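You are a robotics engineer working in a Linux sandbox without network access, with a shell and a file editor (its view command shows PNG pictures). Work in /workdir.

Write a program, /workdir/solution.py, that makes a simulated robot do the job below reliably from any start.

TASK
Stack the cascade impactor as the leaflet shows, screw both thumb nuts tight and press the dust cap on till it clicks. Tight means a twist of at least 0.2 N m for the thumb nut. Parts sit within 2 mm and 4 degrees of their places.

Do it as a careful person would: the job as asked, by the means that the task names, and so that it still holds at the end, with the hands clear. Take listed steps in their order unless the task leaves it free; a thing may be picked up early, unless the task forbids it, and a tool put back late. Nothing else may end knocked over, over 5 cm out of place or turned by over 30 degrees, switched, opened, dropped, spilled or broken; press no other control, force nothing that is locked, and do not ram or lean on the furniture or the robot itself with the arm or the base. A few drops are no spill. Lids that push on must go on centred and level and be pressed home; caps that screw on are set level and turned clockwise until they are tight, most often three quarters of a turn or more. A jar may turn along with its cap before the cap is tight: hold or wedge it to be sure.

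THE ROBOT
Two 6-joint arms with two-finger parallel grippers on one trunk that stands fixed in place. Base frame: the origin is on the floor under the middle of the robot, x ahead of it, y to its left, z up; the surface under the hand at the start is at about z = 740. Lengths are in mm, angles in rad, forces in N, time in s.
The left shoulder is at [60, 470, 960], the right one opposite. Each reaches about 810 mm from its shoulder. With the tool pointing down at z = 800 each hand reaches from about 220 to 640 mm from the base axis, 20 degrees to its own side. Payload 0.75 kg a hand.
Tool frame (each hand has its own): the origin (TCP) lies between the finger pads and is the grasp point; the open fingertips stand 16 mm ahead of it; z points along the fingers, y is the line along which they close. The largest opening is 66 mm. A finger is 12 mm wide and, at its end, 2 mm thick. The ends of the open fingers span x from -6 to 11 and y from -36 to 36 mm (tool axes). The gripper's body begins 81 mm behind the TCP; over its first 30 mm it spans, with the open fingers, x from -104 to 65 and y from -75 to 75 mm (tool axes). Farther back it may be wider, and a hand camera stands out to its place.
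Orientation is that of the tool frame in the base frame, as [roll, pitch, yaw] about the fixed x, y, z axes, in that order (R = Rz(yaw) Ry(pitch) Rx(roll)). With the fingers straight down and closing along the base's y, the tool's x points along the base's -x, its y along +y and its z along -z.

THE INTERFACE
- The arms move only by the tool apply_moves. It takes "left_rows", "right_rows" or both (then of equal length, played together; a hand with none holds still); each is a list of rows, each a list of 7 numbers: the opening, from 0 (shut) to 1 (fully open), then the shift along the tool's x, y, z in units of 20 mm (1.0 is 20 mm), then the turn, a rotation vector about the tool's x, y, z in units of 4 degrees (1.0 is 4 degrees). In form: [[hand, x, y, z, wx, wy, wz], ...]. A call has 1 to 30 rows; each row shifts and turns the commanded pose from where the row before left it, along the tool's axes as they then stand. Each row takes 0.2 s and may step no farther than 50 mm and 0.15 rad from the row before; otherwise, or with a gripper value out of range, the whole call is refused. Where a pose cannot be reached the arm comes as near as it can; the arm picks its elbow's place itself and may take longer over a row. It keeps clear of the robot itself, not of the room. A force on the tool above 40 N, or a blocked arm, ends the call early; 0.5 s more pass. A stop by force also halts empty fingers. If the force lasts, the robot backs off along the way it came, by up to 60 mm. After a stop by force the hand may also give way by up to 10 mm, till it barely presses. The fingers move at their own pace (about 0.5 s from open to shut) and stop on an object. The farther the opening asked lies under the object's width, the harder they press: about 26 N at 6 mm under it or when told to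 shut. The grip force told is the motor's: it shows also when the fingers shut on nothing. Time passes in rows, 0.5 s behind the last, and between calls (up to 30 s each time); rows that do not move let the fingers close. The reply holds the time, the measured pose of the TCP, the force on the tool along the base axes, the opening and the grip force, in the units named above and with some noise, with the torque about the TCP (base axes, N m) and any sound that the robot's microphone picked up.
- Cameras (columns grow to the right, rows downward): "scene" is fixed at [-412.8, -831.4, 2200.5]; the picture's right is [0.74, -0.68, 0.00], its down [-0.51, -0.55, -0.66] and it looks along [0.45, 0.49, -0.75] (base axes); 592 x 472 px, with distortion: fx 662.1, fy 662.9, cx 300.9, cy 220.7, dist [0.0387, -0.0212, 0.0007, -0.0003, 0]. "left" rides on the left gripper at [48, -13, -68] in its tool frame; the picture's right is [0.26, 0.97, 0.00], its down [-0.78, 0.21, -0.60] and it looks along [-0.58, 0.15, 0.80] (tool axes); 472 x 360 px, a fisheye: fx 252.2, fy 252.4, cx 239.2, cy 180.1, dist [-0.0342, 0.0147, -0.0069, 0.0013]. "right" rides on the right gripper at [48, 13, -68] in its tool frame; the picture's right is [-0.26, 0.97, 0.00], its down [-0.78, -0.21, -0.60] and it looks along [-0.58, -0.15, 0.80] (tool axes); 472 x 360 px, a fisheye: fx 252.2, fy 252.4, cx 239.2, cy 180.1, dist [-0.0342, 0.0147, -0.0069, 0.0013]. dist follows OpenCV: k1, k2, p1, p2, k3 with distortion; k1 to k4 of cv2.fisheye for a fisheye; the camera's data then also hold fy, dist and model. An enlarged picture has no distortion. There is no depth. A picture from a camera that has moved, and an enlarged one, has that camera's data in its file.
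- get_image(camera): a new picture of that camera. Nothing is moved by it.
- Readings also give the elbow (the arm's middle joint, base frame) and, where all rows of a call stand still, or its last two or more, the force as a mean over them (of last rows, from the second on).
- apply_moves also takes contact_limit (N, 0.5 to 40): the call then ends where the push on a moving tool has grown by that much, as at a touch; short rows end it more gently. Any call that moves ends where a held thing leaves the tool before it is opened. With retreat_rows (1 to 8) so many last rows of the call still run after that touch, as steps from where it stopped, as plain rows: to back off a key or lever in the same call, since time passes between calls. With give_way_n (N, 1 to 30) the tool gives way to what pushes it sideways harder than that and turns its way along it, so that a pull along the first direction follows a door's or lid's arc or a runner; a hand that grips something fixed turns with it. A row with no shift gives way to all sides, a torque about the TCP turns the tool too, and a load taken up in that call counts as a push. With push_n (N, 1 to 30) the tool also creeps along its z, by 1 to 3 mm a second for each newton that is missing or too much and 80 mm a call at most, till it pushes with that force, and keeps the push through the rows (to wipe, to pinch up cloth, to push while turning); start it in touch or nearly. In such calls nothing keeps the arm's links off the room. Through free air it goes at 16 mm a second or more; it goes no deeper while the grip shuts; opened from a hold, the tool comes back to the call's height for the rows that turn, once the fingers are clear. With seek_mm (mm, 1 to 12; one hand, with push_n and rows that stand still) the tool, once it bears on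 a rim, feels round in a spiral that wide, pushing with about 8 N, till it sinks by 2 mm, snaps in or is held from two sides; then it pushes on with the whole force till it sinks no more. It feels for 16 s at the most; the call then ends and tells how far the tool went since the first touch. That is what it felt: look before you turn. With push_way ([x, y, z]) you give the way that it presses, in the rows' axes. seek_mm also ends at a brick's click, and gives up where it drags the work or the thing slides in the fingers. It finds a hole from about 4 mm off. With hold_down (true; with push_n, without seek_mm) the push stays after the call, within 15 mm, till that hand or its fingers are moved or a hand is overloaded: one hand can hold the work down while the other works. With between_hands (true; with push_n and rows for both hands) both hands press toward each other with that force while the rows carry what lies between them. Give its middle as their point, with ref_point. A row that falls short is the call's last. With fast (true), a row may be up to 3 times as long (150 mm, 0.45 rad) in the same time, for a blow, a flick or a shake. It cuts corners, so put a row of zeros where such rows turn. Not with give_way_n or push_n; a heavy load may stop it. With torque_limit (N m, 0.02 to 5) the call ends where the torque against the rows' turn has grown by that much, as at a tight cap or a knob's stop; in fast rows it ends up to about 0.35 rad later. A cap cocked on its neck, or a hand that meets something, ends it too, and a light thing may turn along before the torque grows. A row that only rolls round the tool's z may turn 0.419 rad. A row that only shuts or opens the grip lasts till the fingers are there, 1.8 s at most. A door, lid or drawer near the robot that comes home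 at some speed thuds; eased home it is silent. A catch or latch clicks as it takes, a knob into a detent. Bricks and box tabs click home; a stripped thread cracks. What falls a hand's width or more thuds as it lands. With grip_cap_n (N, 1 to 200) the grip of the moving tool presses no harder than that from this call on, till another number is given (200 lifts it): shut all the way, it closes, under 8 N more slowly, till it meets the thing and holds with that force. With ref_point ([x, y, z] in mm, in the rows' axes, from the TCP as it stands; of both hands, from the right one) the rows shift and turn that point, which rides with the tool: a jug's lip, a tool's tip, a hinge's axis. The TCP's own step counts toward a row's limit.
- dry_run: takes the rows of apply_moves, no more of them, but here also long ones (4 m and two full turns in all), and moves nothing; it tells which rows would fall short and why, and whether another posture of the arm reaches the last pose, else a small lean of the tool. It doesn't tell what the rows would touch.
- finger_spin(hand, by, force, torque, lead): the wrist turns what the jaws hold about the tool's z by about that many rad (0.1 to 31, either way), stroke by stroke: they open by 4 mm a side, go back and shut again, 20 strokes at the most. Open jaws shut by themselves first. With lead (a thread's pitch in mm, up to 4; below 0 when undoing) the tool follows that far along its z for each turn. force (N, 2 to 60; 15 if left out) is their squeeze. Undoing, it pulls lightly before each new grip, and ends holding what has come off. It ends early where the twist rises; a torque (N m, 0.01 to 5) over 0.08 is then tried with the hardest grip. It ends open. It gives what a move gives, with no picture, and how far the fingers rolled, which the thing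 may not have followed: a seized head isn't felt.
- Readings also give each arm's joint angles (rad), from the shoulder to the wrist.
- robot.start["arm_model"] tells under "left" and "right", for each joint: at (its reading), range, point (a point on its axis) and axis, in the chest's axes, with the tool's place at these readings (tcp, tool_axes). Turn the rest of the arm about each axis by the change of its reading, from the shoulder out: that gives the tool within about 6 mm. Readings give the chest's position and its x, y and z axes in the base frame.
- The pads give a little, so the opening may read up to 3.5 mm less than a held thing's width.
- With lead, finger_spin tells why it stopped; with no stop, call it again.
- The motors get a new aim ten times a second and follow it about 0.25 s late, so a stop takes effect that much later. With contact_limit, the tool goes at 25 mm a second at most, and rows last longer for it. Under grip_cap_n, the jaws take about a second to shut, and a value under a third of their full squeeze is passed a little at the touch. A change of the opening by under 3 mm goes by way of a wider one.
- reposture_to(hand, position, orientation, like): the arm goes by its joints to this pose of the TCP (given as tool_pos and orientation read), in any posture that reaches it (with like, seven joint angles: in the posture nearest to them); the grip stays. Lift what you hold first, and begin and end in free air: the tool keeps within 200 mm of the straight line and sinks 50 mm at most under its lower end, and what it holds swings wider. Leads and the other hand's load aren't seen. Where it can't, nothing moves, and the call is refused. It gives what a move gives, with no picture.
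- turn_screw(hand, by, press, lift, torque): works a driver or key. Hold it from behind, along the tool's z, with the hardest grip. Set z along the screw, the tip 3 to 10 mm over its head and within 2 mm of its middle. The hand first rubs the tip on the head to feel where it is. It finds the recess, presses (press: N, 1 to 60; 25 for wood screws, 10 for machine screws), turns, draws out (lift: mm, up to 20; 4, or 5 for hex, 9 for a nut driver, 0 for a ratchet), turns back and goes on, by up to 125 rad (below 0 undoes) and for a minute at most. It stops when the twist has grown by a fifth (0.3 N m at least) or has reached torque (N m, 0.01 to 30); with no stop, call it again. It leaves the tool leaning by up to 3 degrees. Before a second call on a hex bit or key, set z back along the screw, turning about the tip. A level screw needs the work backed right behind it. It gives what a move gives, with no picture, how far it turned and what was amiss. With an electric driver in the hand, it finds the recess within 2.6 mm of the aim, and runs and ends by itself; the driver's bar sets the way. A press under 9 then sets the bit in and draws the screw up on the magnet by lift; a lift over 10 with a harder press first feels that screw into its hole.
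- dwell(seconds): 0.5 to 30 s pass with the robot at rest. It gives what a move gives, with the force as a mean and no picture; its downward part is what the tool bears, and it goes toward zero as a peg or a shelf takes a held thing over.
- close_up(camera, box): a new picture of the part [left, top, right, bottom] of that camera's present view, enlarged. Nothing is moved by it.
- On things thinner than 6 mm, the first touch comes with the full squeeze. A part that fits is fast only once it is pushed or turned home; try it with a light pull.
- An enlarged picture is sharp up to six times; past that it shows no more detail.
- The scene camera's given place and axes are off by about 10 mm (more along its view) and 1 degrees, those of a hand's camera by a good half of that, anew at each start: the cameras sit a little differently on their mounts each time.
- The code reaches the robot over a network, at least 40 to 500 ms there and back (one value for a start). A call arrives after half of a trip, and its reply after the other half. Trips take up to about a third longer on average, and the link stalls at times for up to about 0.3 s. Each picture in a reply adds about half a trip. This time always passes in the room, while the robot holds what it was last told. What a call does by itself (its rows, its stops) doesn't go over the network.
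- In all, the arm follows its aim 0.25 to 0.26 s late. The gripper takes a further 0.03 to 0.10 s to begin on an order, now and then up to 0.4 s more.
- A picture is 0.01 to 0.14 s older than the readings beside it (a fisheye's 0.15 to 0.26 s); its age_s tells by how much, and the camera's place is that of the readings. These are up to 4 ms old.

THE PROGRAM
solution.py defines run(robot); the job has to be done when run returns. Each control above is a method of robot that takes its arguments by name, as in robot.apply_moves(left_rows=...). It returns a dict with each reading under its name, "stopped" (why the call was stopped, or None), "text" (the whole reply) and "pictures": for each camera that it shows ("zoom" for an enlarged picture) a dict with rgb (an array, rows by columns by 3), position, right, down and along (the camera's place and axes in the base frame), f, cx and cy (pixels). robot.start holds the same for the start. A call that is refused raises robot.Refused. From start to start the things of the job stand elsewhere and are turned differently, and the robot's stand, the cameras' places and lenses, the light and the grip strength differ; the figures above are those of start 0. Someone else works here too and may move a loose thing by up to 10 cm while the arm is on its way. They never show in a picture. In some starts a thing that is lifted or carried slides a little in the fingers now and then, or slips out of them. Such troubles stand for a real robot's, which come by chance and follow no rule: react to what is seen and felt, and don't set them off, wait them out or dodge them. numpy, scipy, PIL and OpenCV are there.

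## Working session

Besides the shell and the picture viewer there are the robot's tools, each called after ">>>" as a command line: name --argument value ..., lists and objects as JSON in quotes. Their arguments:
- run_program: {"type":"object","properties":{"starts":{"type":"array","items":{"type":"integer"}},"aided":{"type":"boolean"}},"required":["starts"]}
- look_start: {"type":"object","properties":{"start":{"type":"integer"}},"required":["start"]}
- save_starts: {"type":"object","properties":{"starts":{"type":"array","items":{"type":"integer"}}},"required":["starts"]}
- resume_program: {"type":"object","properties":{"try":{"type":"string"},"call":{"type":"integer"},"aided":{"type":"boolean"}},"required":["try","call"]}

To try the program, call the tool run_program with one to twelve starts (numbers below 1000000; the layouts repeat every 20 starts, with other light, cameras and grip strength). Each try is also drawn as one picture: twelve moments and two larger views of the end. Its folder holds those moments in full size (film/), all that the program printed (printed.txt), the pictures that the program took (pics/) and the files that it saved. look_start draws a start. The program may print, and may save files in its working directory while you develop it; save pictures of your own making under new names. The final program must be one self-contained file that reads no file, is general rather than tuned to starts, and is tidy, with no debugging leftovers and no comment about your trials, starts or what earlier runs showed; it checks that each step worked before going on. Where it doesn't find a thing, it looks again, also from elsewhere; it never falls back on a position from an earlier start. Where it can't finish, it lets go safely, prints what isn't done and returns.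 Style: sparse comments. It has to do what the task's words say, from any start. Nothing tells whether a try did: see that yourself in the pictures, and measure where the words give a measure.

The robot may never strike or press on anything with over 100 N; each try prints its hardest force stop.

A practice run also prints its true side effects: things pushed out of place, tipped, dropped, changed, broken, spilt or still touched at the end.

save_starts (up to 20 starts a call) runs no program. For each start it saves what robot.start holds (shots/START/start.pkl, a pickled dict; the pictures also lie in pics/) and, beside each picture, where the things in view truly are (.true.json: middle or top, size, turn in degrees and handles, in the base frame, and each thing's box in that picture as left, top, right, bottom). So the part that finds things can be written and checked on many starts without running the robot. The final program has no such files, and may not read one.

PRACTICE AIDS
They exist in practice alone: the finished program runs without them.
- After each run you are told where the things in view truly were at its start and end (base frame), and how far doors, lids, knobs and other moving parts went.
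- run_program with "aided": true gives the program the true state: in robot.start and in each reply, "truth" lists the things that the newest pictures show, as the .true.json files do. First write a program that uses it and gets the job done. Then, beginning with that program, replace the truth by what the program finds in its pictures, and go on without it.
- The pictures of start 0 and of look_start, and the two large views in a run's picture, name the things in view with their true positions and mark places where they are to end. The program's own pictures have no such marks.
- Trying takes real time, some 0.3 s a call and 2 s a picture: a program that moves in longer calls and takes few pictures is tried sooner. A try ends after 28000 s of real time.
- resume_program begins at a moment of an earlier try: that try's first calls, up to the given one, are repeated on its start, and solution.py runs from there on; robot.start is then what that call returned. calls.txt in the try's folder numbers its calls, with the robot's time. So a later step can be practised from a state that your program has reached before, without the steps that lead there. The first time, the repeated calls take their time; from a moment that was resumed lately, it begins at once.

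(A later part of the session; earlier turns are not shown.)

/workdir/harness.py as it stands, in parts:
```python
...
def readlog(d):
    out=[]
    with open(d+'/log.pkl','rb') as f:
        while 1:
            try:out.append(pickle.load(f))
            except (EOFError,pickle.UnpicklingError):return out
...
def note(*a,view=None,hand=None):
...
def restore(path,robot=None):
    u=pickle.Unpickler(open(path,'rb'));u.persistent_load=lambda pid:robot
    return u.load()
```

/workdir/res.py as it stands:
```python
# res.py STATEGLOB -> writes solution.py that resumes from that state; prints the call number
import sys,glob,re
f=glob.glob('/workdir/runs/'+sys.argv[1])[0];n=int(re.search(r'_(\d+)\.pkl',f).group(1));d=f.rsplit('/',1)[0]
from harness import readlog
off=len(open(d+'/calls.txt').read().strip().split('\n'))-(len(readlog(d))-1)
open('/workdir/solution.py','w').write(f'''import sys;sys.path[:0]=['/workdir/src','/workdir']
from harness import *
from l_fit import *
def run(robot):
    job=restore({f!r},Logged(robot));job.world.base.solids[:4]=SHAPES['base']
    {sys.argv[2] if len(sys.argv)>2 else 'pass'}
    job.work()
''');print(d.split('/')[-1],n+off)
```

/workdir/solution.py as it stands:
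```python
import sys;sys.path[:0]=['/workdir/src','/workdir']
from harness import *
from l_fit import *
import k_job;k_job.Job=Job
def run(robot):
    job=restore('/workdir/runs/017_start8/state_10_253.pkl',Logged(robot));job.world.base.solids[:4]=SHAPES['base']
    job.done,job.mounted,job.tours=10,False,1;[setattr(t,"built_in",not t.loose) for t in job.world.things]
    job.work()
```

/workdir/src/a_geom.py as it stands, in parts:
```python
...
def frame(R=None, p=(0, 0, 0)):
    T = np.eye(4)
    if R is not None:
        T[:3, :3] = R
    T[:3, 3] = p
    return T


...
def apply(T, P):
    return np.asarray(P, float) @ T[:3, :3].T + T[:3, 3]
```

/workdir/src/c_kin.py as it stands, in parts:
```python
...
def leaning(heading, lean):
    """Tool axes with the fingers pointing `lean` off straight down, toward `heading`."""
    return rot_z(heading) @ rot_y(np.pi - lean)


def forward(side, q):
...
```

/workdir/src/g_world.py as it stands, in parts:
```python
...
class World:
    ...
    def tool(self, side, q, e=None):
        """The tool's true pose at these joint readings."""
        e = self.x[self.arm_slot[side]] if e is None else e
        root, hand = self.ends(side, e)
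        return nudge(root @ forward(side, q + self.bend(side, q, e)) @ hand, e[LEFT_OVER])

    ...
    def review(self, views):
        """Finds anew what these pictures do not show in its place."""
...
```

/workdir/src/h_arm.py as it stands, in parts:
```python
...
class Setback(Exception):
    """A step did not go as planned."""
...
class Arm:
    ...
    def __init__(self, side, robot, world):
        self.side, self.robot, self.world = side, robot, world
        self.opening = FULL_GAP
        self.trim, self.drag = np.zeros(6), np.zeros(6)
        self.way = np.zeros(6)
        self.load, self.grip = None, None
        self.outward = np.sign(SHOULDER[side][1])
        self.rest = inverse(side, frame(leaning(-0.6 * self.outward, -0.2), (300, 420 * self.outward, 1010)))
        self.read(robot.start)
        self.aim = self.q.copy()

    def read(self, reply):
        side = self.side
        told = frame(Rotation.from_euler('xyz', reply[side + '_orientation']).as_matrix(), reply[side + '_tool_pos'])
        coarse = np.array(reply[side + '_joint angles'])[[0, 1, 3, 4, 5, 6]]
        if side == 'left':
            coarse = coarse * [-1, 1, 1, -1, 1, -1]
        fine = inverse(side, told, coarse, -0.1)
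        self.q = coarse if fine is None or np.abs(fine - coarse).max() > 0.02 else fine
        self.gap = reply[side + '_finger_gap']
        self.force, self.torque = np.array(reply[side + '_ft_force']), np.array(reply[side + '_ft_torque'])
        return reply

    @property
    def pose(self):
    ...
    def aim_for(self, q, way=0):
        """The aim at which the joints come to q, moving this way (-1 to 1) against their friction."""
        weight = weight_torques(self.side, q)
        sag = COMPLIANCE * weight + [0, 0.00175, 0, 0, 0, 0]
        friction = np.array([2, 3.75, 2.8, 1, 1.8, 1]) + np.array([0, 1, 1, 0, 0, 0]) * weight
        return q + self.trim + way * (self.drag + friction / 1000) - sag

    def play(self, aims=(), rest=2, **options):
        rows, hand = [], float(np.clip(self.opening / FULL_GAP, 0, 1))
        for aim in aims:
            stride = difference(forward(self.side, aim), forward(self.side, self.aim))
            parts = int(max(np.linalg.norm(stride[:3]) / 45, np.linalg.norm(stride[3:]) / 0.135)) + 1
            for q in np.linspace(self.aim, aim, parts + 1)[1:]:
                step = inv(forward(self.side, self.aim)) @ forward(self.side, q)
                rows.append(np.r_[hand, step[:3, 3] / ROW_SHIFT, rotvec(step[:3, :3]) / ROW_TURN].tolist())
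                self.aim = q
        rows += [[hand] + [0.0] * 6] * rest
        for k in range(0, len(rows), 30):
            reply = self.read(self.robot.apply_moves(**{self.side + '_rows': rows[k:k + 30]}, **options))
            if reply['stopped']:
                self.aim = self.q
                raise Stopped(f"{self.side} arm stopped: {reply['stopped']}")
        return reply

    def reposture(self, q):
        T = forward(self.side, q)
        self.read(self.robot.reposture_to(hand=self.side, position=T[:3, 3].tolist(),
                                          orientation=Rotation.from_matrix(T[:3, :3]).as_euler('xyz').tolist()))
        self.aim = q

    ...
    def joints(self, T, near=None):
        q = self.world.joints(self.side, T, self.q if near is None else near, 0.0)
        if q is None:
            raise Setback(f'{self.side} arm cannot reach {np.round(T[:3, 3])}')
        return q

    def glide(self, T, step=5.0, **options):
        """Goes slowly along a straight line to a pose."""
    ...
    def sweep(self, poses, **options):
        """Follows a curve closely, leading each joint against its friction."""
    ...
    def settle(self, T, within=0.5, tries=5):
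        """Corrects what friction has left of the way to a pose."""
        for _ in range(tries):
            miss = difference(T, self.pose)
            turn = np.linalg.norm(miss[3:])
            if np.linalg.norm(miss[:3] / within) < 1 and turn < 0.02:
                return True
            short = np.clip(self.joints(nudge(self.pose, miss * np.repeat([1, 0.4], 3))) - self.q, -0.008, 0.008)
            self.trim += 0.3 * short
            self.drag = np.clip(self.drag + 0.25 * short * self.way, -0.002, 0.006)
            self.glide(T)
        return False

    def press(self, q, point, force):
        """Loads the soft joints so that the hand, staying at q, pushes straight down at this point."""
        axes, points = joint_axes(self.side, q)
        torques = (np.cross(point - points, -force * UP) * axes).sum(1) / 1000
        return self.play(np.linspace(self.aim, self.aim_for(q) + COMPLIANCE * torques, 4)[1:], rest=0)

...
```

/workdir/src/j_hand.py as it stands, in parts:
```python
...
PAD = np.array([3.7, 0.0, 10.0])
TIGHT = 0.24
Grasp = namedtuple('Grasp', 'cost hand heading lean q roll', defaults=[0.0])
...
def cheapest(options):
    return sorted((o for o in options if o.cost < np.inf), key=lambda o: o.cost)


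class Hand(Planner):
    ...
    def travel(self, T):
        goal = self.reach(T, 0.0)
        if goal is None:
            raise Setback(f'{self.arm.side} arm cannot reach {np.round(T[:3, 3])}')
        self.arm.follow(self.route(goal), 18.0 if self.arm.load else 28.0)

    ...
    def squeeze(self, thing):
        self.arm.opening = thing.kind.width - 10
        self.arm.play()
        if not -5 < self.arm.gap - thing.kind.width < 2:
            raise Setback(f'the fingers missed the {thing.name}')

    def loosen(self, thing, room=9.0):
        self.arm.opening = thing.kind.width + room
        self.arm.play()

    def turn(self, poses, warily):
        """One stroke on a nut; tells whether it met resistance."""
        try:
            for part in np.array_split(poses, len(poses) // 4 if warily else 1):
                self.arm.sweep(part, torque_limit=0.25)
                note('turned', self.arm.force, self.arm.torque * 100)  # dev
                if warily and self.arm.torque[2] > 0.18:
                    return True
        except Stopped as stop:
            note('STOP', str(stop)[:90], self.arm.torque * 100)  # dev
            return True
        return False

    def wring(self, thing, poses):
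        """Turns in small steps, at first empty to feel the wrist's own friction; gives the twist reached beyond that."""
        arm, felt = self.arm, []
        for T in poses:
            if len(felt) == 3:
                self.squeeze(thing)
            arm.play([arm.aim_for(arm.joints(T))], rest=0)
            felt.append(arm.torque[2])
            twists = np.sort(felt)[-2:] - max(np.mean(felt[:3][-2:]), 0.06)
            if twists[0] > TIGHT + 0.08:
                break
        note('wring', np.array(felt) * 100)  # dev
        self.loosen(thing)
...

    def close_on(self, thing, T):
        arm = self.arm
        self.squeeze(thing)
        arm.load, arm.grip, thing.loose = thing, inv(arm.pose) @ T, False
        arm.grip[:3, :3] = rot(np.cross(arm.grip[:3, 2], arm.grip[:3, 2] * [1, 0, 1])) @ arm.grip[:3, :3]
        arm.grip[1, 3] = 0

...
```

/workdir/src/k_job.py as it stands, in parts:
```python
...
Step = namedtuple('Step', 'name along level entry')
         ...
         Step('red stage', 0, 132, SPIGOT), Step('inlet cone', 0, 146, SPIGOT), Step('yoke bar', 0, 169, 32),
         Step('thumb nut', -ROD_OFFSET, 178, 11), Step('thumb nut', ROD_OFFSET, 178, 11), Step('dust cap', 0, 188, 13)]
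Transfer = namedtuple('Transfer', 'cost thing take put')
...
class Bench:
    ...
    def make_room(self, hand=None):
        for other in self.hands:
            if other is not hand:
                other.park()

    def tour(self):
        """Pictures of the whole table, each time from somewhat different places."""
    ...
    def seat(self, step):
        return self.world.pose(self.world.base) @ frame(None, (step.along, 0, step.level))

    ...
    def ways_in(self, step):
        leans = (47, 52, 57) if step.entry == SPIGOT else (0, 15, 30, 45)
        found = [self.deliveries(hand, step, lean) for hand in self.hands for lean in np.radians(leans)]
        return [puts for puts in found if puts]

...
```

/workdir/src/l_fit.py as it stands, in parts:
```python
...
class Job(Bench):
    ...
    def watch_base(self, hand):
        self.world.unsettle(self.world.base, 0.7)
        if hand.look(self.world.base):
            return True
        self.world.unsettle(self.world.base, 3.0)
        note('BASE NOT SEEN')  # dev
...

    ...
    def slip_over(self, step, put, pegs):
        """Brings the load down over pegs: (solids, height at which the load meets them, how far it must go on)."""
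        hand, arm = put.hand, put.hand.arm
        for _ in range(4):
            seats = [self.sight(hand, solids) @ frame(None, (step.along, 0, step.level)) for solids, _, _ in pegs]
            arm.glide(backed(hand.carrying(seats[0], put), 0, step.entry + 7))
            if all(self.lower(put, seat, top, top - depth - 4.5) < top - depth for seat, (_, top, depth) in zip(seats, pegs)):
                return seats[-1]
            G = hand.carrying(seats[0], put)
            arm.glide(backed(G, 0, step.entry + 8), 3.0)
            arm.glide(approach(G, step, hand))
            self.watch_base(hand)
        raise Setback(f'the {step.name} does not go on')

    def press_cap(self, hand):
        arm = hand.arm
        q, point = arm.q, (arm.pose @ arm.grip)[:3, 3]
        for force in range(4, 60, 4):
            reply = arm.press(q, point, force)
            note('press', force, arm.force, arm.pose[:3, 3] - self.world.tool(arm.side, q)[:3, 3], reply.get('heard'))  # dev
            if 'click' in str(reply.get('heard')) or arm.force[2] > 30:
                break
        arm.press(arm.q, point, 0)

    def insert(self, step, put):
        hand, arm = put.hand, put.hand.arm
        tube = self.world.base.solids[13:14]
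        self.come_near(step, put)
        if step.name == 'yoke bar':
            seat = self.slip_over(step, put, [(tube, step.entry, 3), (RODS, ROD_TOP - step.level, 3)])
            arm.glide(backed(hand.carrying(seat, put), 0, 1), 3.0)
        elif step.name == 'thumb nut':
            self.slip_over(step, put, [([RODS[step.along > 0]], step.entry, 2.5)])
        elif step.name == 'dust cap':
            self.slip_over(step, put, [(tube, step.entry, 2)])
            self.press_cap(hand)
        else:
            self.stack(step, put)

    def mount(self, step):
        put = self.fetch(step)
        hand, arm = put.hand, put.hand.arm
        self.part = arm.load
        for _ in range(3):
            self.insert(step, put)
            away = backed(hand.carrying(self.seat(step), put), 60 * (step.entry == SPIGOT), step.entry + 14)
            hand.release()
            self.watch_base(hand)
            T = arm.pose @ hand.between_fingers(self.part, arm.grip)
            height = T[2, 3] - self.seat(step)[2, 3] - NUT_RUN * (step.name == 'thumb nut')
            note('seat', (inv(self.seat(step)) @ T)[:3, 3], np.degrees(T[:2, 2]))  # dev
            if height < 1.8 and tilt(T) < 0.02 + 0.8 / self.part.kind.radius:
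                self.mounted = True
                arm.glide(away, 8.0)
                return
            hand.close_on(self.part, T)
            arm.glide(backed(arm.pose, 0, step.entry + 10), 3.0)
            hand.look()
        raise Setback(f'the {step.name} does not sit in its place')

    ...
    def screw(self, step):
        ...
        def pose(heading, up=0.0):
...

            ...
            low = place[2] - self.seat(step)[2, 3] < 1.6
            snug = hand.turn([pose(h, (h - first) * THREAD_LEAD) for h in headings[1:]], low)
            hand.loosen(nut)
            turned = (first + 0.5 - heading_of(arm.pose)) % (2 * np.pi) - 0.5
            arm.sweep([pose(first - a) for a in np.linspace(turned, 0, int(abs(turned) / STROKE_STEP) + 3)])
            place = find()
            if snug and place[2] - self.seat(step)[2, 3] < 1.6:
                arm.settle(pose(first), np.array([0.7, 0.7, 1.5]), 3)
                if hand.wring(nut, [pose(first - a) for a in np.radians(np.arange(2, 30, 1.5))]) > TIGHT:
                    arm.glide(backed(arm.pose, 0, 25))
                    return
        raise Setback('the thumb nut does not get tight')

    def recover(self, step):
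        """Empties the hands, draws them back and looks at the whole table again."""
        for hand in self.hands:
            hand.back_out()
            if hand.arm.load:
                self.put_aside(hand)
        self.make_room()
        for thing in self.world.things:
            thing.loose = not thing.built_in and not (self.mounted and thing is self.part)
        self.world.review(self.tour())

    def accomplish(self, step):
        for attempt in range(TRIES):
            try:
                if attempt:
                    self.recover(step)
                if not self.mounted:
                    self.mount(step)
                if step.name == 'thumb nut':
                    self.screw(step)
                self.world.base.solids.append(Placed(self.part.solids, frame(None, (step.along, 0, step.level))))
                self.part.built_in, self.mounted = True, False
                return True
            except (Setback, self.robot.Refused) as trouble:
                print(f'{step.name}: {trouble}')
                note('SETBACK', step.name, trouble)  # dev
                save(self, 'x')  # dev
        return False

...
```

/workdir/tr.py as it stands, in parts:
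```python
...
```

```bash
cd /workdir && export OMP_NUM_THREADS=1 && cat > tmp/wr.py <<'E'
import sys;sys.path[:0]=['/workdir/src','/workdir']
from harness import *
import numpy as np
from scipy.spatial.transform import Rotation as R
L=readlog('runs/'+sys.argv[1]);side=sys.argv[2]
for d in L[int(sys.argv[3]):int(sys.argv[4])]:
    r=d['r']
    if d['name']!='apply_moves':continue
    M=R.from_euler('xyz',r[side+'_orientation']).as_matrix()
    tr=r.get('truth') or []
    print(d['n'],len(d['kw'].get(side+'_rows',[])),'h%.1f'%np.degrees(np.arctan2(-M[0,1],M[1,1])),r[side+'_finger_gap'],r[side+'_finger_force'],r[side+'_ft_force'],r[side+'_ft_torque'],[(t['name'][:5],t['yaw'],*([t['centre'][:2]] if 'base' in t['name'] else [])) for t in tr if 'nut' in t['name'] or 'base' in t['name']],r.get('heard') or '',(r['stopped'] or '')[:20])
E
python tmp/wr.py 019_start8 right 147 188; echo; python tmp/wr.py 019_start8 left 363 419
```

```text
147 2 h-172.8 25.4 26.5 [4.8, 5.1, 1.1] [-0.25, 0.1, 0.01] [('impac', 100.0, [415.0, -28.0]), ('thumb', -164.0), ('thumb', -95.0)]  
148 5 h158.1 25.4 25.9 [1.2, 0.6, -0.3] [-0.08, -0.01, 0.06] [('impac', 100.0, [414.0, -28.0]), ('thumb', -164.0), ('thumb', -125.0)]  
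149 5 h127.5 25.4 26.4 [4.7, 7.1, 3.7] [-0.1, 0.35, 0.06] [('impac', 100.0, [415.0, -28.0]), ('thumb', -164.0), ('thumb', -155.0)]  
150 5 h97.7 25.4 26.2 [-5.1, -5.9, -1.6] [0.22, 0.08, 0.05] [('impac', 100.0, [414.0, -28.0]), ('thumb', -164.0), ('thumb', 175.0)]  
151 5 h67.9 25.4 26.6 [-4.3, -5.9, -1.0] [0.2, 0.0, 0.07] [('impac', 100.0, [414.0, -28.0]), ('thumb', -164.0), ('thumb', 145.0)]  
152 5 h37.7 25.4 26.3 [-1.3, -2.6, -0.7] [-0.02, 0.17, 0.04] [('impac', 100.0, [414.0, -28.0]), ('thumb', -164.0), ('thumb', 115.0)]  
153 2 h37.2 36.4 0.1 [-0.4, -0.8, -0.2] [-0.01, 0.11, 0.03] [('impac', 100.0, [414.0, -28.0]), ('thumb', -164.0), ('thumb', 115.0)]  
154 24 h-172.8 36.4 0.1 [0.6, 0.8, -1.2] [-0.04, -0.03, 0.06] [('impac', 100.0, [414.0, -28.0]), ('thumb', -164.0), ('thumb', 115.0)]  
156 2 h-172.8 25.4 26.7 [-4.7, -5.2, -3.8] [0.22, -0.15, -0.02] [('impac', 100.0, [414.0, -29.0]), ('thumb', -164.0), ('thumb', 115.0)]  
157 5 h157.7 25.4 26.6 [2.8, 3.7, 1.1] [-0.14, 0.28, -0.02] [('impac', 100.0, [414.0, -29.0]), ('thumb', -164.0), ('thumb', 85.0)]  
158 5 h128.1 25.4 26.0 [-4.8, -5.0, -1.7] [0.16, 0.08, 0.08] [('impac', 100.0, [414.0, -29.0]), ('thumb', -164.0), ('thumb', 55.0)]  
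159 5 h100.8 25.6 26.6 [3.2, 4.3, 5.6] [-0.16, 0.12, -0.13] [('impac', 100.0, [414.0, -29.0]), ('thumb', -164.0), ('thumb', 29.0)]  stopped in row 5 (ri
160 2 h101.7 36.4 0.0 [3.5, 3.9, 0.8] [-0.07, 0.07, 0.0] [('impac', 100.0, [414.0, -29.0]), ('thumb', -164.0), ('thumb', 29.0)]  
161 15 h-171.9 36.4 0.1 [0.1, 1.5, -0.2] [-0.02, 0.06, -0.01] [('impac', 100.0, [414.0, -29.0]), ('thumb', -164.0), ('thumb', 29.0)]  
163 6 h-171.5 36.4 0.0 [0.1, -0.4, 1.1] [-0.02, 0.05, 0.02] [('impac', 100.0, [414.0, -29.0]), ('thumb', -164.0), ('thumb', 29.0)]  
164 7 h-171.8 36.4 0.1 [-1.7, -0.7, 0.3] [0.1, -0.05, 0.01] [('impac', 100.0, [414.0, -29.0]), ('thumb', -164.0), ('thumb', 29.0)]  
165 7 h-171.8 36.4 0.0 [4.4, 4.1, 0.5] [-0.04, 0.09, 0.03] [('impac', 100.0, [414.0, -29.0]), ('thumb', -164.0), ('thumb', 29.0)]  
166 1 h-173.5 36.4 0.2 [5.0, 5.0, 1.4] [-0.11, 0.06, 0.02] [('impac', 100.0, [414.0, -29.0]), ('thumb', -164.0), ('thumb', 29.0)]  
167 1 h-175.1 36.4 0.1 [1.3, 2.3, 0.0] [0.03, -0.01, 0.02] [('impac', 100.0, [414.0, -29.0]), ('thumb', -164.0), ('thumb', 29.0)]  
168 1 h-176.4 36.4 0.0 [1.9, 2.7, 0.3] [0.01, -0.03, 0.01] [('impac', 100.0, [414.0, -29.0]), ('thumb', -164.0), ('thumb', 29.0)]  
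169 2 h-176.7 25.9 27.9 [0.3, -1.3, 0.5] [0.08, -0.01, 0.05] [('impac', 100.0, [415.0, -29.0]), ('thumb', -164.0), ('thumb', 29.0)]  
170 1 h-176.8 25.9 27.6 [-1.6, -4.2, 0.4] [0.2, -0.09, 0.28] [('impac', 100.0, [415.0, -29.0]), ('thumb', -164.0), ('thumb', 29.0)]  
171 1 h-177.8 25.9 28.1 [2.3, 1.6, -0.8] [-0.17, 0.09, 0.3] [('impac', 100.0, [415.0, -29.0]), ('thumb', -164.0), ('thumb', 29.0)]  
172 1 h-179.6 25.9 28.6 [2.0, 0.9, 0.3] [-0.17, 0.05, 0.27] [('impac', 100.0, [415.0, -29.0]), ('thumb', -164.0), ('thumb', 28.0)]  
173 1 h179.1 25.9 28.3 [2.0, 0.8, 0.4] [-0.16, 0.11, 0.26] [('impac', 100.0, [415.0, -29.0]), ('thumb', -164.0), ('thumb', 28.0)]  
174 1 h177.1 25.9 28.1 [1.5, 1.6, 0.2] [-0.1, 0.1, 0.25] [('impac', 100.0, [415.0, -29.0]), ('thumb', -164.0), ('thumb', 28.0)]  
175 1 h175.4 25.9 28.4 [-1.6, -1.6, 0.2] [-0.05, 0.01, 0.22] [('impac', 100.0, [415.0, -29.0]), ('thumb', -164.0), ('thumb', 28.0)]  
176 1 h174.3 25.9 28.2 [-1.8, -1.6, -0.6] [-0.03, 0.05, 0.21] [('impac', 100.0, [415.0, -29.0]), ('thumb', -164.0), ('thumb', 28.0)]  
177 1 h172.3 25.9 27.7 [-3.5, -2.7, 0.3] [-0.07, -0.03, 0.2] [('impac', 100.0, [415.0, -29.0]), ('thumb', -164.0), ('thumb', 28.0)]  
178 1 h170.9 25.7 27.0 [-2.5, -2.8, 0.2] [-0.01, -0.08, 0.18] [('impac', 100.0, [415.0, -29.0]), ('thumb', -164.0), ('thumb', 28.0)]  
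179 1 h169.2 25.7 27.4 [-2.3, -3.3, -0.3] [-0.05, -0.07, 0.16] [('impac', 100.0, [415.0, -29.0]), ('thumb', -164.0), ('thumb', 27.0)]  
180 1 h167.2 25.6 26.7 [-0.9, -2.5, -0.1] [-0.1, 0.01, 0.07] [('impac', 100.0, [415.0, -29.0]), ('thumb', -164.0), ('thumb', 27.0)]  
181 1 h165.8 25.6 27.3 [-1.3, -1.7, 0.3] [-0.17, 0.08, 0.12] [('impac', 100.0, [415.0, -29.0]), ('thumb', -164.0), ('thumb', 27.0)]  
182 1 h164.7 25.4 26.6 [-2.9, -4.0, -0.6] [-0.08, 0.0, 0.15] [('impac', 100.0, [415.0, -29.0]), ('thumb', -164.0), ('thumb', 27.0)]  
183 1 h163.7 25.4 32.8 [-0.8, -3.1, -0.4] [-0.09, 0.01, 0.22] [('impac', 100.0, [415.0, -29.0]), ('thumb', -164.0), ('thumb', 27.0)]  
184 1 h162.4 25.4 32.1 [-2.4, -3.1, 0.2] [-0.07, 0.0, 0.31] [('impac', 100.0, [415.0, -29.0]), ('thumb', -164.0), ('thumb', 27.0)]  
185 1 h161.4 25.4 32.2 [-1.5, -3.2, -0.1] [-0.05, 0.0, 0.33] [('impac', 100.0, [415.0, -29.0]), ('thumb', -164.0), ('thumb', 27.0)]  
186 2 h159.1 36.4 0.0 [-1.0, -0.5, -0.6] [-0.09, 0.02, -0.02] [('impac', 100.0, [415.0, -29.0]), ('thumb', -164.0), ('thumb', 27.0)]  
187 10 h159.6 36.4 0.0 [-0.3, -0.6, -2.3] [0.03, -0.11, -0.01] [('impac', 100.0, [415.0, -29.0]), ('thumb', -164.0), ('thumb', 27.0)]  

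363 5 h21.9 35.8 0.1 [0.3, -0.4, 0.3] [0.07, 0.06, 0.04] [('impac', 103.0, [417.0, -24.0]), ('thumb', 147.0), ('thumb', 31.0)]  
364 5 h21.9 35.8 0.1 [-0.5, 0.9, 0.1] [-0.09, -0.07, -0.05] [('impac', 103.0, [417.0, -24.0]), ('thumb', 147.0), ('thumb', 31.0)]  
365 5 h21.9 35.8 0.1 [-0.7, 1.3, -0.3] [-0.12, -0.06, -0.04] [('impac', 103.0, [417.0, -24.0]), ('thumb', 147.0), ('thumb', 31.0)]  
366 1 h20.2 35.6 0.0 [5.7, -9.6, 3.5] [0.11, 0.08, 0.04] [('impac', 103.0, [417.0, -24.0]), ('thumb', 147.0), ('thumb', 31.0)]  
367 1 h18.8 35.6 0.1 [5.7, -9.5, 3.1] [0.13, 0.09, 0.03] [('impac', 103.0, [417.0, -24.0]), ('thumb', 147.0), ('thumb', 31.0)]  
368 1 h17.1 35.6 0.0 [6.6, -8.5, 3.9] [0.11, 0.05, -0.01] [('impac', 103.0, [417.0, -24.0]), ('thumb', 147.0), ('thumb', 31.0)]  
369 2 h17.0 25.6 29.3 [1.9, -1.6, -0.4] [-0.15, -0.12, -0.09] [('impac', 103.0, [417.0, -24.0]), ('thumb', 147.0), ('thumb', 31.0)]  
370 1 h16.3 25.6 29.3 [5.4, -9.0, 4.4] [0.12, 0.08, 0.11] [('impac', 103.0, [417.0, -24.0]), ('thumb', 147.0), ('thumb', 31.0)]  
371 1 h15.0 25.4 29.4 [6.8, -8.8, 4.2] [0.1, 0.09, 0.17] [('impac', 103.0, [417.0, -24.0]), ('thumb', 147.0), ('thumb', 31.0)]  
372 1 h13.7 25.4 29.1 [6.0, -8.8, 3.1] [0.14, 0.09, 0.18] [('impac', 103.0, [417.0, -24.0]), ('thumb', 147.0), ('thumb', 31.0)]  
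373 1 h12.6 25.4 28.7 [5.6, -9.7, 4.5] [0.12, 0.07, 0.26] [('impac', 103.0, [417.0, -24.0]), ('thumb', 147.0), ('thumb', 31.0)]  
374 1 h11.2 25.4 28.8 [4.2, -9.3, 3.6] [0.2, 0.12, 0.23] [('impac', 103.0, [417.0, -24.0]), ('thumb', 147.0), ('thumb', 31.0)]  
375 1 h9.2 25.4 28.4 [5.8, -9.0, 4.6] [0.21, 0.14, 0.23] [('impac', 103.0, [417.0, -24.0]), ('thumb', 145.0), ('thumb', 31.0)]  
376 1 h8.1 25.4 28.7 [3.9, -7.2, 3.7] [0.21, 0.09, 0.28] [('impac', 103.0, [417.0, -24.0]), ('thumb', 144.0), ('thumb', 31.0)]  
377 1 h6.5 25.4 28.6 [6.5, -8.4, 3.4] [0.18, 0.15, 0.18] [('impac', 103.0, [417.0, -24.0]), ('thumb', 143.0), ('thumb', 31.0)]  
378 1 h4.8 25.4 29.0 [6.4, -8.8, 4.0] [0.28, 0.13, 0.22] [('impac', 103.0, [417.0, -24.0]), ('thumb', 141.0), ('thumb', 31.0)]  
379 1 h3.6 25.4 28.6 [4.3, -5.4, 3.3] [0.26, 0.11, 0.26] [('impac', 103.0, [417.0, -24.0]), ('thumb', 140.0), ('thumb', 31.0)]  
380 1 h1.7 25.4 28.9 [5.9, -8.3, 3.7] [0.28, 0.13, 0.26] [('impac', 103.0, [417.0, -24.0]), ('thumb', 138.0), ('thumb', 31.0)]  
381 1 h0.5 25.4 29.0 [2.1, -2.2, -0.1] [0.04, -0.15, 0.21] [('impac', 103.0, [417.0, -24.0]), ('thumb', 137.0), ('thumb', 31.0)]  
382 1 h-1.0 25.4 28.8 [6.6, -9.5, 2.7] [0.15, 0.07, 0.26] [('impac', 103.0, [417.0, -24.0]), ('thumb', 135.0), ('thumb', 31.0)]  
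383 1 h-2.6 25.4 28.9 [5.4, -8.6, 3.3] [0.17, 0.07, 0.25] [('impac', 103.0, [417.0, -24.0]), ('thumb', 134.0), ('thumb', 31.0)]  
384 1 h-3.8 25.4 28.9 [6.6, -8.4, 3.2] [0.23, 0.11, 0.27] [('impac', 103.0, [417.0, -24.0]), ('thumb', 133.0), ('thumb', 31.0)]  
385 1 h-5.2 25.4 28.7 [4.6, -6.8, 3.2] [0.08, -0.01, 0.26] [('impac', 103.0, [417.0, -24.0]), ('thumb', 131.0), ('thumb', 31.0)]  
386 2 h-6.9 36.4 0.0 [3.1, -4.6, 1.0] [0.03, -0.02, 0.03] [('impac', 103.0, [417.0, -24.0]), ('thumb', 131.0), ('thumb', 31.0)]  
387 15 h21.9 36.4 0.0 [4.9, -8.0, 0.5] [0.1, 0.05, 0.02] [('impac', 103.0, [417.0, -24.0]), ('thumb', 131.0), ('thumb', 31.0)]  
388 6 h21.8 36.4 0.0 [1.7, -2.6, 0.9] [-0.08, -0.08, -0.03] [('impac', 103.0, [417.0, -24.0]), ('thumb', 131.0), ('thumb', 31.0)]  
389 5 h22.2 36.4 0.0 [5.6, -9.0, 1.8] [0.06, 0.05, 0.01] [('impac', 103.0, [417.0, -24.0]), ('thumb', 131.0), ('thumb', 31.0)]  
390 2 h22.3 25.6 27.0 [-1.0, 1.9, -2.8] [0.02, -0.17, 0.06] [('impac', 103.0, [417.0, -24.0]), ('thumb', 131.0), ('thumb', 31.0)]  
391 5 h20.7 25.6 27.6 [-2.0, 3.4, 0.4] [0.07, 0.1, -0.09] [('impac', 103.0, [417.0, -24.0]), ('thumb', 131.0), ('thumb', 31.0)]  stopped in row 3 (le
392 2 h21.3 35.6 0.0 [-5.2, 8.8, -1.8] [-0.12, -0.04, -0.06] [('impac', 103.0, [417.0, -24.0]), ('thumb', 131.0), ('thumb', 31.0)]  
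393 4 h22.6 35.6 0.1 [-3.7, 6.1, -2.0] [-0.15, -0.04, -0.01] [('impac', 103.0, [417.0, -24.0]), ('thumb', 131.0), ('thumb', 31.0)]  
395 6 h22.5 35.6 0.2 [-2.6, 4.7, -3.2] [-0.12, -0.04, -0.02] [('impac', 103.0, [417.0, -24.0]), ('thumb', 131.0), ('thumb', 31.0)]  
396 6 h22.4 35.6 0.1 [5.8, -8.3, 1.4] [0.18, 0.06, 0.04] [('impac', 103.0, [417.0, -24.0]), ('thumb', 131.0), ('thumb', 31.0)]  
397 6 h22.4 35.6 0.0 [-1.4, 1.2, -2.7] [-0.07, -0.13, 0.02] [('impac', 103.0, [417.0, -24.0]), ('thumb', 131.0), ('thumb', 31.0)]  
398 1 h21.0 35.6 0.0 [-0.2, 0.3, -0.9] [-0.02, 0.03, 0.01] [('impac', 103.0, [417.0, -24.0]), ('thumb', 131.0), ('thumb', 31.0)]  
399 1 h19.3 35.6 0.0 [5.6, -7.9, 1.1] [0.15, 0.03, 0.03] [('impac', 103.0, [417.0, -24.0]), ('thumb', 131.0), ('thumb', 31.0)]  
400 1 h17.9 35.6 0.0 [5.9, -9.1, 0.5] [0.09, 0.13, 0.04] [('impac', 103.0, [417.0, -24.0]), ('thumb', 131.0), ('thumb', 31.0)]  
401 2 h17.6 25.7 30.3 [4.3, -5.8, 1.2] [0.0, -0.03, 0.0] [('impac', 103.0, [418.0, -24.0]), ('thumb', 131.0), ('thumb', 30.0)]  
402 1 h17.6 25.7 29.8 [4.2, -7.6, 2.2] [0.35, 0.19, 0.26] [('impac', 103.0, [418.0, -24.0]), ('thumb', 131.0), ('thumb', 30.0)]  
403 1 h17.0 25.7 30.7 [5.6, -8.5, 2.0] [0.3, 0.16, 0.39] [('impac', 103.0, [418.0, -24.0]), ('thumb', 131.0), ('thumb', 30.0)]  
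404 1 h15.3 25.7 30.5 [5.2, -8.9, 1.7] [0.28, 0.15, 0.38] [('impac', 103.0, [418.0, -24.0]), ('thumb', 131.0), ('thumb', 30.0)]  
405 1 h13.9 25.9 30.5 [3.2, -6.1, 0.0] [0.18, 0.06, 0.35] [('impac', 103.0, [418.0, -24.0]), ('thumb', 131.0), ('thumb', 30.0)]  
406 1 h12.5 25.9 30.5 [4.3, -7.2, 2.4] [0.25, 0.22, 0.3] [('impac', 103.0, [418.0, -24.0]), ('thumb', 130.0), ('thumb', 30.0)]  
407 1 h10.8 25.9 31.3 [-0.1, 0.8, -0.2] [-0.08, -0.01, 0.25] [('impac', 103.0, [418.0, -24.0]), ('thumb', 130.0), ('thumb', 30.0)]  
408 1 h8.9 25.9 30.9 [5.8, -7.7, 1.8] [0.2, 0.13, 0.29] [('impac', 103.0, [418.0, -24.0]), ('thumb', 130.0), ('thumb', 30.0)]  
409 1 h7.6 25.9 30.7 [-1.8, 1.3, -1.3] [-0.06, -0.09, 0.24] [('impac', 103.0, [418.0, -24.0]), ('thumb', 130.0), ('thumb', 30.0)]  
410 1 h5.6 25.9 30.7 [6.1, -7.7, 0.9] [0.24, 0.09, 0.23] [('impac', 103.0, [418.0, -24.0]), ('thumb', 130.0), ('thumb', 30.0)]  
411 1 h4.1 25.7 30.7 [5.1, -6.8, 0.3] [0.24, 0.05, 0.2] [('impac', 103.0, [418.0, -24.0]), ('thumb', 130.0), ('thumb', 30.0)]  
412 1 h2.3 25.7 30.1 [5.4, -6.7, 0.9] [0.26, 0.14, 0.19] [('impac', 103.0, [418.0, -24.0]), ('thumb', 130.0), ('thumb', 30.0)]  
413 1 h0.6 25.6 29.5 [3.9, -3.8, 0.0] [0.19, -0.01, 0.11] [('impac', 103.0, [418.0, -24.0]), ('thumb', 130.0), ('thumb', 30.0)]  
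414 1 h-1.0 25.4 29.3 [3.5, -4.7, 1.1] [0.24, 0.06, 0.13] [('impac', 103.0, [418.0, -24.0]), ('thumb', 130.0), ('thumb', 30.0)]  
415 1 h-2.2 25.4 28.9 [4.9, -6.3, 1.6] [0.21, 0.06, 0.19] [('impac', 103.0, [418.0, -24.0]), ('thumb', 130.0), ('thumb', 30.0)]  
416 1 h-3.1 25.4 28.7 [2.9, -3.4, -0.3] [0.14, -0.02, 0.17] [('impac', 103.0, [418.0, -24.0]), ('thumb', 130.0), ('thumb', 30.0)]  
417 1 h-4.5 25.4 29.1 [2.9, -3.8, 1.2] [0.2, -0.02, 0.3] [('impac', 103.0, [418.0, -24.0]), ('thumb', 130.0), ('thumb', 30.0)]  
418 2 h-6.3 36.4 0.1 [-1.3, 2.6, -1.9] [-0.14, -0.05, 0.0] [('impac', 103.0, [418.0, -24.0]), ('thumb', 130.0), ('thumb', 30.0)]  
```

```bash
cd /workdir && export OMP_NUM_THREADS=1 && cat > tmp/mv.py <<'E'
import sys;sys.path[:0]=['/workdir/src','/workdir']
from harness import *
from l_fit import *
np.set_printoptions(precision=1,suppress=True,linewidth=200)
L=readlog('runs/'+sys.argv[1]);side=sys.argv[2]
class R: start=L[0]['r']
a=Arm(side,R,None);C=None
for d in L[int(sys.argv[3]):int(sys.argv[4])]:
    r=d['r']
    if d['name']!='apply_moves' or side+'_rows' not in d['kw']:continue
    a.read(r);T=forward(side,a.q)
    if C is None:C=T;q0=a.q;T0=T
    else:
      for w in d['kw'][side+'_rows']:C=C@frame(rot(np.array(w[4:])*ROW_TURN),np.array(w[1:4])*20)
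    print(d['n'],len(d['kw'][side+'_rows']),'cmd',C[:3,3],'meas',T[:3,3],'dq',(a.q-q0)*1000,r[side+'_finger_gap'],r[side+'_ft_force'],r.get('heard') or '',(r['stopped'] or '')[:20]);q0=a.q
print(a.q*57.3)
E
python tmp/mv.py 019_start8 right 422 432; python tmp/mv.py 019_start8 right 200 210;python tmp/mv.py 019_start8 right 464 474; sed -n '/^42[0-9] /p' runs/019_start8/out.txt; python - <<'E'
import sys;sys.path[:0]=['/workdir/src','/workdir']
from harness import *
from l_fit import *
for f in ('state_11_29','state_12_187','state_13_419','state_x_495'):
    j=restore(f'/workdir/runs/019_start8/{f}.pkl')
    for h in j.hands:print(f,h.arm.side,np.round(h.arm.trim*1000,1),np.round(h.arm.drag*1000,1))
E
```

```text
422 21 cmd [ 456.1 -366.   819.3] meas [ 456.1 -366.   819.3] dq [0. 0. 0. 0. 0. 0.] 36.4 [-4.1, -1.5, 2.0]  
424 12 cmd [ 465.5 -380.9  770.3] meas [ 462.8 -380.6  764.4] dq [ -44.1  138.6   -2.7  -48.6 -124.1   29.7] 36.4 [-1.9, -1.0, -0.9]  
426 5 cmd [ 465.1 -381.1  766.7] meas [ 466.8 -379.7  765.5] dq [ -2.9  -1.4  -2.5  -3.8 -14.7  -5.7] 36.4 [-0.8, -0.4, 0.9]  
427 6 cmd [ 464.9 -381.3  766.7] meas [ 464.  -380.1  761.1] dq [ 1.5 10.4  0.4  1.7  3.   5.1] 36.4 [1.1, 0.9, -2.5]  
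428 5 cmd [ 464.7 -381.8  767.3] meas [ 465.3 -380.7  763.8] dq [-2.1 -8.3  4.  -4.7 -5.3  4.2] 36.4 [0.0, -0.2, -1.5]  
429 6 cmd [ 464.4 -382.1  767.5] meas [ 466.4 -381.2  765.4] dq [-2.2 -6.   4.8 -5.2 -8.7  6.4] 36.4 [2.3, -0.6, -1.5]  
430 2 cmd [ 464.4 -382.1  767.5] meas [ 465.  -381.3  765.3] dq [ 0.8  0.1 -0.4  5.2  7.1 -3.4] 18.7 [-1.9, -0.5, -0.1]  
431 10 cmd [ 469.3 -381.5  806.3] meas [ 470.6 -378.8  803.7] dq [ -1.4 -88.9 -14.9  49.6  71.6 -73.4] 18.7 [2.3, 0.9, -1.3]  
[ 20.2  25.7 108.8 -24.6  42.5  95. ]
200 14 cmd [427.3  20.2 970.2] meas [427.3  20.2 970.2] dq [0. 0. 0. 0. 0. 0.] 25.7 [-5.9, -6.5, -1.8]  
202 10 cmd [401.7  20.1 961.6] meas [399.   24.  956.9] dq [  38.7  -66.7  166.7   22.9 -110.6  -15.7] 25.7 [-1.8, -1.8, -1.3]  
203 7 cmd [401.6  20.  956.6] meas [404.1  21.7 950.2] dq [ -7.6   8.9   5.9  -2.6 -13.5  -5.2] 25.7 [5.1, 5.6, -0.4]  
204 5 cmd [401.5  19.5 955.4] meas [403.7  21.7 949.7] dq [ 0.4 -1.   3.8  1.1 -3.2  2.6] 25.7 [1.7, 2.6, -0.4]  
205 5 cmd [401.5  19.  954.4] meas [403.5  21.2 948.3] dq [-0.4  0.9  2.3  0.6  0.1  1.8] 25.7 [4.1, 2.0, -0.2]  
206 5 cmd [401.6  18.6 953.8] meas [403.3  20.6 949.1] dq [-1.9 -3.   3.4  5.5  0.1 -3.6] 25.7 [1.0, 2.0, 0.5]  
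207 5 cmd [401.7  18.4 953. ] meas [403.4  18.5 945.8] dq [-1.7  1.   6.8 -2.7  0.4 -3.6] 25.7 [0.2, -0.9, -1.8]  
208 5 cmd [401.5  18.6 952.3] meas [401.6  19.4 944.8] dq [ 4.8  3.  -4.  -6.7  5.6  5.9] 25.7 [-1.1, -1.3, -2.7]  
209 8 cmd [401.4  18.4 943.3] meas [402.7  21.3 944.6] dq [ -2.4  -1.9  10.2  16.2 -22.7 -10.3] 25.7 [-1.7, -3.1, 1.8]  
[ 49.7  35.   65.1  19.6  56.8 -48.3]
464 10 cmd [431.2 -38.2 961.5] meas [431.2 -38.2 961.5] dq [0. 0. 0. 0. 0. 0.] 17.6 [5.6, 7.5, 0.8]  
466 9 cmd [417.3 -17.2 953.8] meas [417.  -20.2 957.9] dq [ 44.1  20.3 -20.2 -17.9  -0.3  51.3] 17.6 [-1.8, -1.9, -1.4]  
467 5 cmd [417.2 -17.3 948.8] meas [419.2 -17.9 955.6] dq [  0.6   0.4  11.7  -8.2 -30.2   4.3] 17.6 [2.5, 5.2, 1.6]  
468 5 cmd [416.9 -17.7 948.9] meas [417.2 -20.1 954.3] dq [-2.7  0.7 -1.8 13.1 16.8 -4.4] 17.6 [-0.6, 0.0, -0.7]  
469 5 cmd [417.1 -17.8 948.8] meas [417.1 -20.5 954.3] dq [ 0.1 -1.2  2.2 -1.1 -0.5  0.7] 17.6 [-0.3, 0.1, -1.0]  
470 5 cmd [417.3 -17.8 948.5] meas [417.4 -20.5 955.2] dq [-1.   1.2 -5.6  2.4  5.4 -4.8] 17.6 [-1.5, -4.4, -1.5]  
471 5 cmd [417.4 -17.8 948.3] meas [419.2 -19.6 954.2] dq [ 1.   5.6 -4.4 -9.3 -3.7  5.7] 17.6 [2.8, 5.2, 1.0]  
472 5 cmd [417.1 -17.8 948.8] meas [417.4 -22.1 955.4] dq [  0.2 -11.4  15.1  -0.5  -1.3   1. ] 17.6 [-4.2, -3.8, -2.0]  
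473 9 cmd [417.  -17.8 940.3] meas [417.5 -20.6 946.9] dq [  1.1  11.4   8.5  -1.3 -17.4   7.4] 17.6 [-1.8, -4.1, -0.7]  
[ 55.5  33.1  65.8 -13.   63.   25.8]
421 == dust cap right [3.1 0.3 1.2] [-60.  393.1  15.    0.    3. ]
423 look right [] 1 [ 0.2 -0.1  0.  -1.  -0.5  0.3]
425 look right [] 1 [ 0.1  0.2 -0.4  0.1  0.6 -0.2]
429 at grip [  6.1   1.5   2.8  15.9 -22.1   7.3]
state_11_29 left [-0.2  3.6 -4.5 -2.3  1.2  2.3] [ 0.5  4.8  2.1 -0.5 -0.3 -0.2]
state_11_29 right [-1.3  1.  -3.1  4.1 -1.2 -4.9] [ 1.1  1.6  2.1 -0.7  1.9 -0.8]
state_12_187 left [-0.2  3.6 -4.5 -2.3  1.2  2.3] [ 0.5  4.8  2.1 -0.5 -0.3 -0.2]
state_12_187 right [ -2.8   0.5  23.9   2.9 -25.4   2.4] [ 0.8  1.4  1.6 -0.7  2.   0.9]
state_13_419 left [ 0.1  8.9  4.7  5.1 -6.2 -0.9] [1.  2.6 6.  1.6 5.4 4.5]
state_13_419 right [ 2.6 16.1  7.7 -5.3 -9.9 16.9] [ 1.6  5.8  0.   2.2  3.  -0.8]
state_x_495 left [ 0.1  8.9  4.7  5.1 -6.2 -0.9] [1.  2.6 6.  1.6 5.4 4.5]
state_x_495 right [ 0.1 21.6  3.4 -1.4  2.  16.6] [2.1 5.6 6.  6.  6.  6. ]
```

```bash
cd /workdir && export OMP_NUM_THREADS=1
python - <<'E'
import re
def sub(f,a,b,n=1):
    s=open(f).read();assert s.count(a)>=1,(f,a);open(f,'w').write(s.replace(a,b) if n==0 else s.replace(a,b,n))
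H,J,K,Lf='src/h_arm.py','src/j_hand.py','src/k_job.py','src/l_fit.py'
sub(H,"        self.load, self.grip = None, None\n","        self.load, self.grip = None, None\n        self.clicked = False\n")
sub(H,"np.array(reply[side + '_ft_torque'])\n","np.array(reply[side + '_ft_torque'])\n        heard = str(reply.get('heard'))\n        self.clicked = (self.clicked or 'snap' in heard or 'click' in heard) and 'pop' not in heard\n")
sub(H,"            self.trim += 0.3 * short\n","            self.trim = np.clip(self.trim + 0.3 * short, -0.01, 0.01)\n")
sub(H,"        self.aim = q\n\n    def follow","        self.aim, self.trim = q, np.zeros(6)\n\n    def follow")
s=open(J).read()
a,b=s.index("    def turn(self"),s.index("    def close_on")
s=s[:a]+'''    def turn(self, poses, warily):
        """One stroke on a nut; tells whether it met resistance."""
        for part in np.array_split(poses, len(poses) // 3 if warily else 1):
            self.arm.sweep(part)
            note('turned', self.arm.force, self.arm.torque * 100)  # dev
            if self.arm.torque[2] > 0.18:
                return True
        return False

    def wring(self, thing, poses):
        """Turns in small steps, at first empty to feel the wrist's own friction; gives the twist reached beyond that."""
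        arm, felt = self.arm, []
        for T in poses:
            if len(felt) == 3:
                self.squeeze(thing)
            arm.play([arm.aim_for(arm.joints(T))], rest=0)
            felt.append(arm.torque[2])
            twist = np.sort(felt)[-2:][0] - max(np.mean(felt[:3][-2:]), 0.04)
            if twist > TIGHT + 0.12:
                break
        note('wring', np.array(felt) * 100)  # dev
        self.loosen(thing)
        return twist

'''+s[b:]
s=s.replace("TIGHT = 0.24","TIGHT = 0.26")
open(J,'w').write(s)
sub(K,"Step('dust cap', 0, 188, 13)","Step('dust cap', 0, 191, 10)")
s=open(Lf).read()
a,b=s.index("    def press_cap"),s.index("    def insert")
s=s[:a]+s[b:]
s=s.replace("""            self.slip_over(step, put, [(tube, step.entry, 2)])
            self.press_cap(hand)
""","""            self.slip_over(step, put, [(tube, step.entry, 4)])
""").replace("step.entry, 2.5)])","step.entry, 2)])").replace("top - depth - 4.5","top - depth - 5.5")
s=s.replace("np.radians(np.arange(2, 30, 1.5))","np.radians(np.arange(2, 45, 1.5))")
s=s.replace('''    def recover(self, step):''','''    def press_home(self, step):
        """Pushes on the cap with the shut fingers till it clicks."""
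        puts = cheapest(puts[0]._replace(cost=puts[0].cost + 4 * puts[0].lean) for puts in self.ways_in(step))
        if not puts:
            raise Setback('no hand can press the dust cap')
        put, cap = puts[0], self.part
        hand, arm, R = put.hand, put.hand.arm, leaning(put.heading, put.lean)
        tip = np.array([FINGER[0, 2] if put.lean else PAD[0], 0, FINGERTIP])

        def touch(up):
            return frame(R, self.seat(step)[:3, 3] + (cap.kind.height + up) * UP - R @ tip)

        self.make_room(hand)
        hand.travel(touch(14))
        if not self.watch_base(hand):
            raise Setback('the base is not where it was')
        arm.opening = 4.0
        arm.glide(touch(5))
        arm.settle(touch(5), np.array([0.8, 0.8, 2.0]))
        arm.glide(touch(0), 2.0)
        q, point = arm.q, apply(arm.pose, tip)
        for force in range(8, 57, 4):
            arm.press(q, point, force)
            note('press', force, arm.force, arm.pose[:3, 3] - self.world.tool(arm.side, q)[:3, 3], arm.clicked)  # dev
            if arm.force[2] > (12 if any(h.arm.clicked for h in self.hands) else 31):
                break
        arm.press(arm.q, point, 0)
        arm.glide(touch(20))
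        if not any(h.arm.clicked for h in self.hands):
            raise Setback('the dust cap does not click')

    def recover(self):''')
s=s.replace('''        self.make_room()
        for thing in self.world.things:
            thing.loose = not thing.built_in and not (self.mounted and thing is self.part)
        self.world.review(self.tour())
''','''        self.make_room()
        for hand in self.hands:
            hand.arm.reposture(hand.arm.rest)
        for thing in self.world.things:
            thing.loose = not thing.built_in
        self.world.review(self.tour())
        if self.mounted:
            self.mounted = not self.part.known
            self.part.loose = self.part.known
''').replace("self.recover(step)","self.recover()")
s=s.replace('''                    self.screw(step)
''','''                    self.screw(step)
                elif step.name == 'dust cap':
                    self.press_home(step)
''')
s=s.replace('''        self.part = arm.load
''','''        self.part = arm.load
        for other in self.hands:
            other.arm.clicked = False
''')
s=s.replace("if height < 1.8 and","if height < 1.8 + 1.5 * (step.name == 'dust cap') and")
open(Lf,'w').write(s)
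E
python res.py '019_start8/state_11_*' '[setattr(h.arm,"clicked",False) for h in job.hands]'
```

```text
019_start8 282
```

```bash
cd /workdir && export OMP_NUM_THREADS=1 && python res.py '019_start8/state_13_*' '[setattr(h.arm,"clicked",False) for h in job.hands];job.make_room();[(h.arm.reposture(h.arm.rest),h.arm.drag.fill(0)) for h in job.hands]'
```

```text
019_start8 672
```

>>> resume_program --try "019_start8" --call 672 --aided true

```text
start 8: the program ran to its end; ended at 1418 s after 37 calls; force stops 0; side effects: none; picture: runs/020_start8/film.png
truly, at the start (base frame, mm): impactor base middle [415.0, -28.0, 834.0], turned 101.0 degrees; filter holder middle [582.0, -263.0, 748.0], turned -49.0 degrees; collection plate middle [482.0, -192.0, 748.0], turned -89.0 degrees; jet stage middle [554.0, 347.0, 749.0], turned -34.0 degrees; collection plate middle [457.0, 369.0, 748.0], turned 92.0 degrees; jet stage middle [328.0, -238.0, 749.0], turned 82.0 degrees; collection plate middle [368.0, 131.0, 748.0], turned 20.0 degrees; jet stage middle [333.0, 300.0, 749.0], turned -100.0 degrees; collection plate middle [284.0, 121.0, 748.0], turned 151.0 degrees; jet stage middle [409.0, -191.0, 749.0], turned 157.0 degrees; inlet cone middle [482.0, 193.0, 767.0], turned -89.0 degrees; yoke bar middle [302.0, 2.0, 744.0], turned -106.0 degrees; thumb nut middle [253.0, -321.0, 747.0], turned -164.0 degrees; thumb nut middle [335.0, -144.0, 747.0], turned 68.0 degrees; dust cap middle [457.0, -386.0, 748.0], turned 154.0 degrees; leaflet middle [583.0, 20.0, 888.0], turned -90.0 degrees
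truly, at the end (base frame, mm): impactor base middle [418.0, -24.0, 834.0], turned 103.0 degrees; filter holder middle [418.0, -24.0, 783.0], turned -46.0 degrees; collection plate middle [418.0, -23.0, 843.0], turned -66.0 degrees; jet stage middle [419.0, -24.0, 806.0], turned -43.0 degrees; collection plate middle [419.0, -25.0, 794.0], turned 34.0 degrees; jet stage middle [418.0, -23.0, 831.0], turned 156.0 degrees; collection plate middle [419.0, -24.0, 819.0], turned -8.0 degrees; jet stage middle [418.0, -24.0, 856.0], turned -168.0 degrees; collection plate middle [418.0, -24.0, 868.0], turned 83.0 degrees; jet stage middle [418.0, -24.0, 881.0], turned -170.0 degrees; inlet cone middle [418.0, -24.0, 913.0], turned -109.0 degrees; yoke bar middle [418.0, -23.0, 913.0], turned -77.0 degrees; thumb nut middle [408.0, 23.0, 925.0], turned 130.0 degrees; thumb nut middle [429.0, -70.0, 925.0], turned 30.0 degrees; dust cap middle [418.0, -24.0, 938.0], turned -114.0 degrees; impinger head middle [322.0, 770.0, 803.0], turned -90.0 degrees
The impactor is stacked, both nuts are tight and the cap is on.
```

```bash
cd /workdir && export OMP_NUM_THREADS=1 && grep -vE " (look|load|turned) " runs/020_start8/out.txt | cut -c1-220; python tr.py 020_start8 0 760 cap | tail -12
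```

```text
4 == dust cap right [3.1 0.3 1.2] [-60.  393.1  15.    0.    3. ]
11 at grip [-0.4 -0.5 -0.4 -1.2  2.2  0.8]
17 sight 0.72 0.78 [ 0.2 -0.3 -0.   0.   0.  -0. ]
20 above [ 0.4  0.4 12.3  3.3 -2.8  0.3] [1.5 2.1 0.2]
21 down [ 0.5 -0.1  4.   6.7 -6.5 -1.7] [1.4 2.5 1.5]
23 seat [-0.4 -0.2  1.5] [-1.2 -0.8]
30 press 8 [3.  5.  6.1] [-0.1 -0.  -0.1] False
31 press 12 [-2.5 -4.4  5.7] [-0.9 -1.2 -0.8] False
32 press 16 [1.  1.3 4.9] [-1.  -1.5 -2. ] False
33 press 20 [-2.2 -2.4  8.3] [-1.2 -1.6 -2.4] True
34 press 24 [ 2.1  3.  13.9] [-1.1 -1.4 -2.4] True
15 dust cap [436, -55, 967] y-117 t1
16 dust cap [431, -45, 969] y-114 t1
18 dust cap [419, -23, 955] y-114 t2
19 dust cap [419, -23, 950] y-114 t2
21 dust cap [419, -24, 942] y-114 t2
22 dust cap [419, -24, 939] y-114 t0
29 dust cap [419, -23, 939] y-114 t0
31 dust cap [418, -24, 939] y-114 t5
32 dust cap [418, -24, 937] y-114 t5
33 dust cap [418, -25, 937] y-114 t2
34 dust cap [418, -25, 937] y-114 t1
35 dust cap [418, -24, 938] y-114 t0
```

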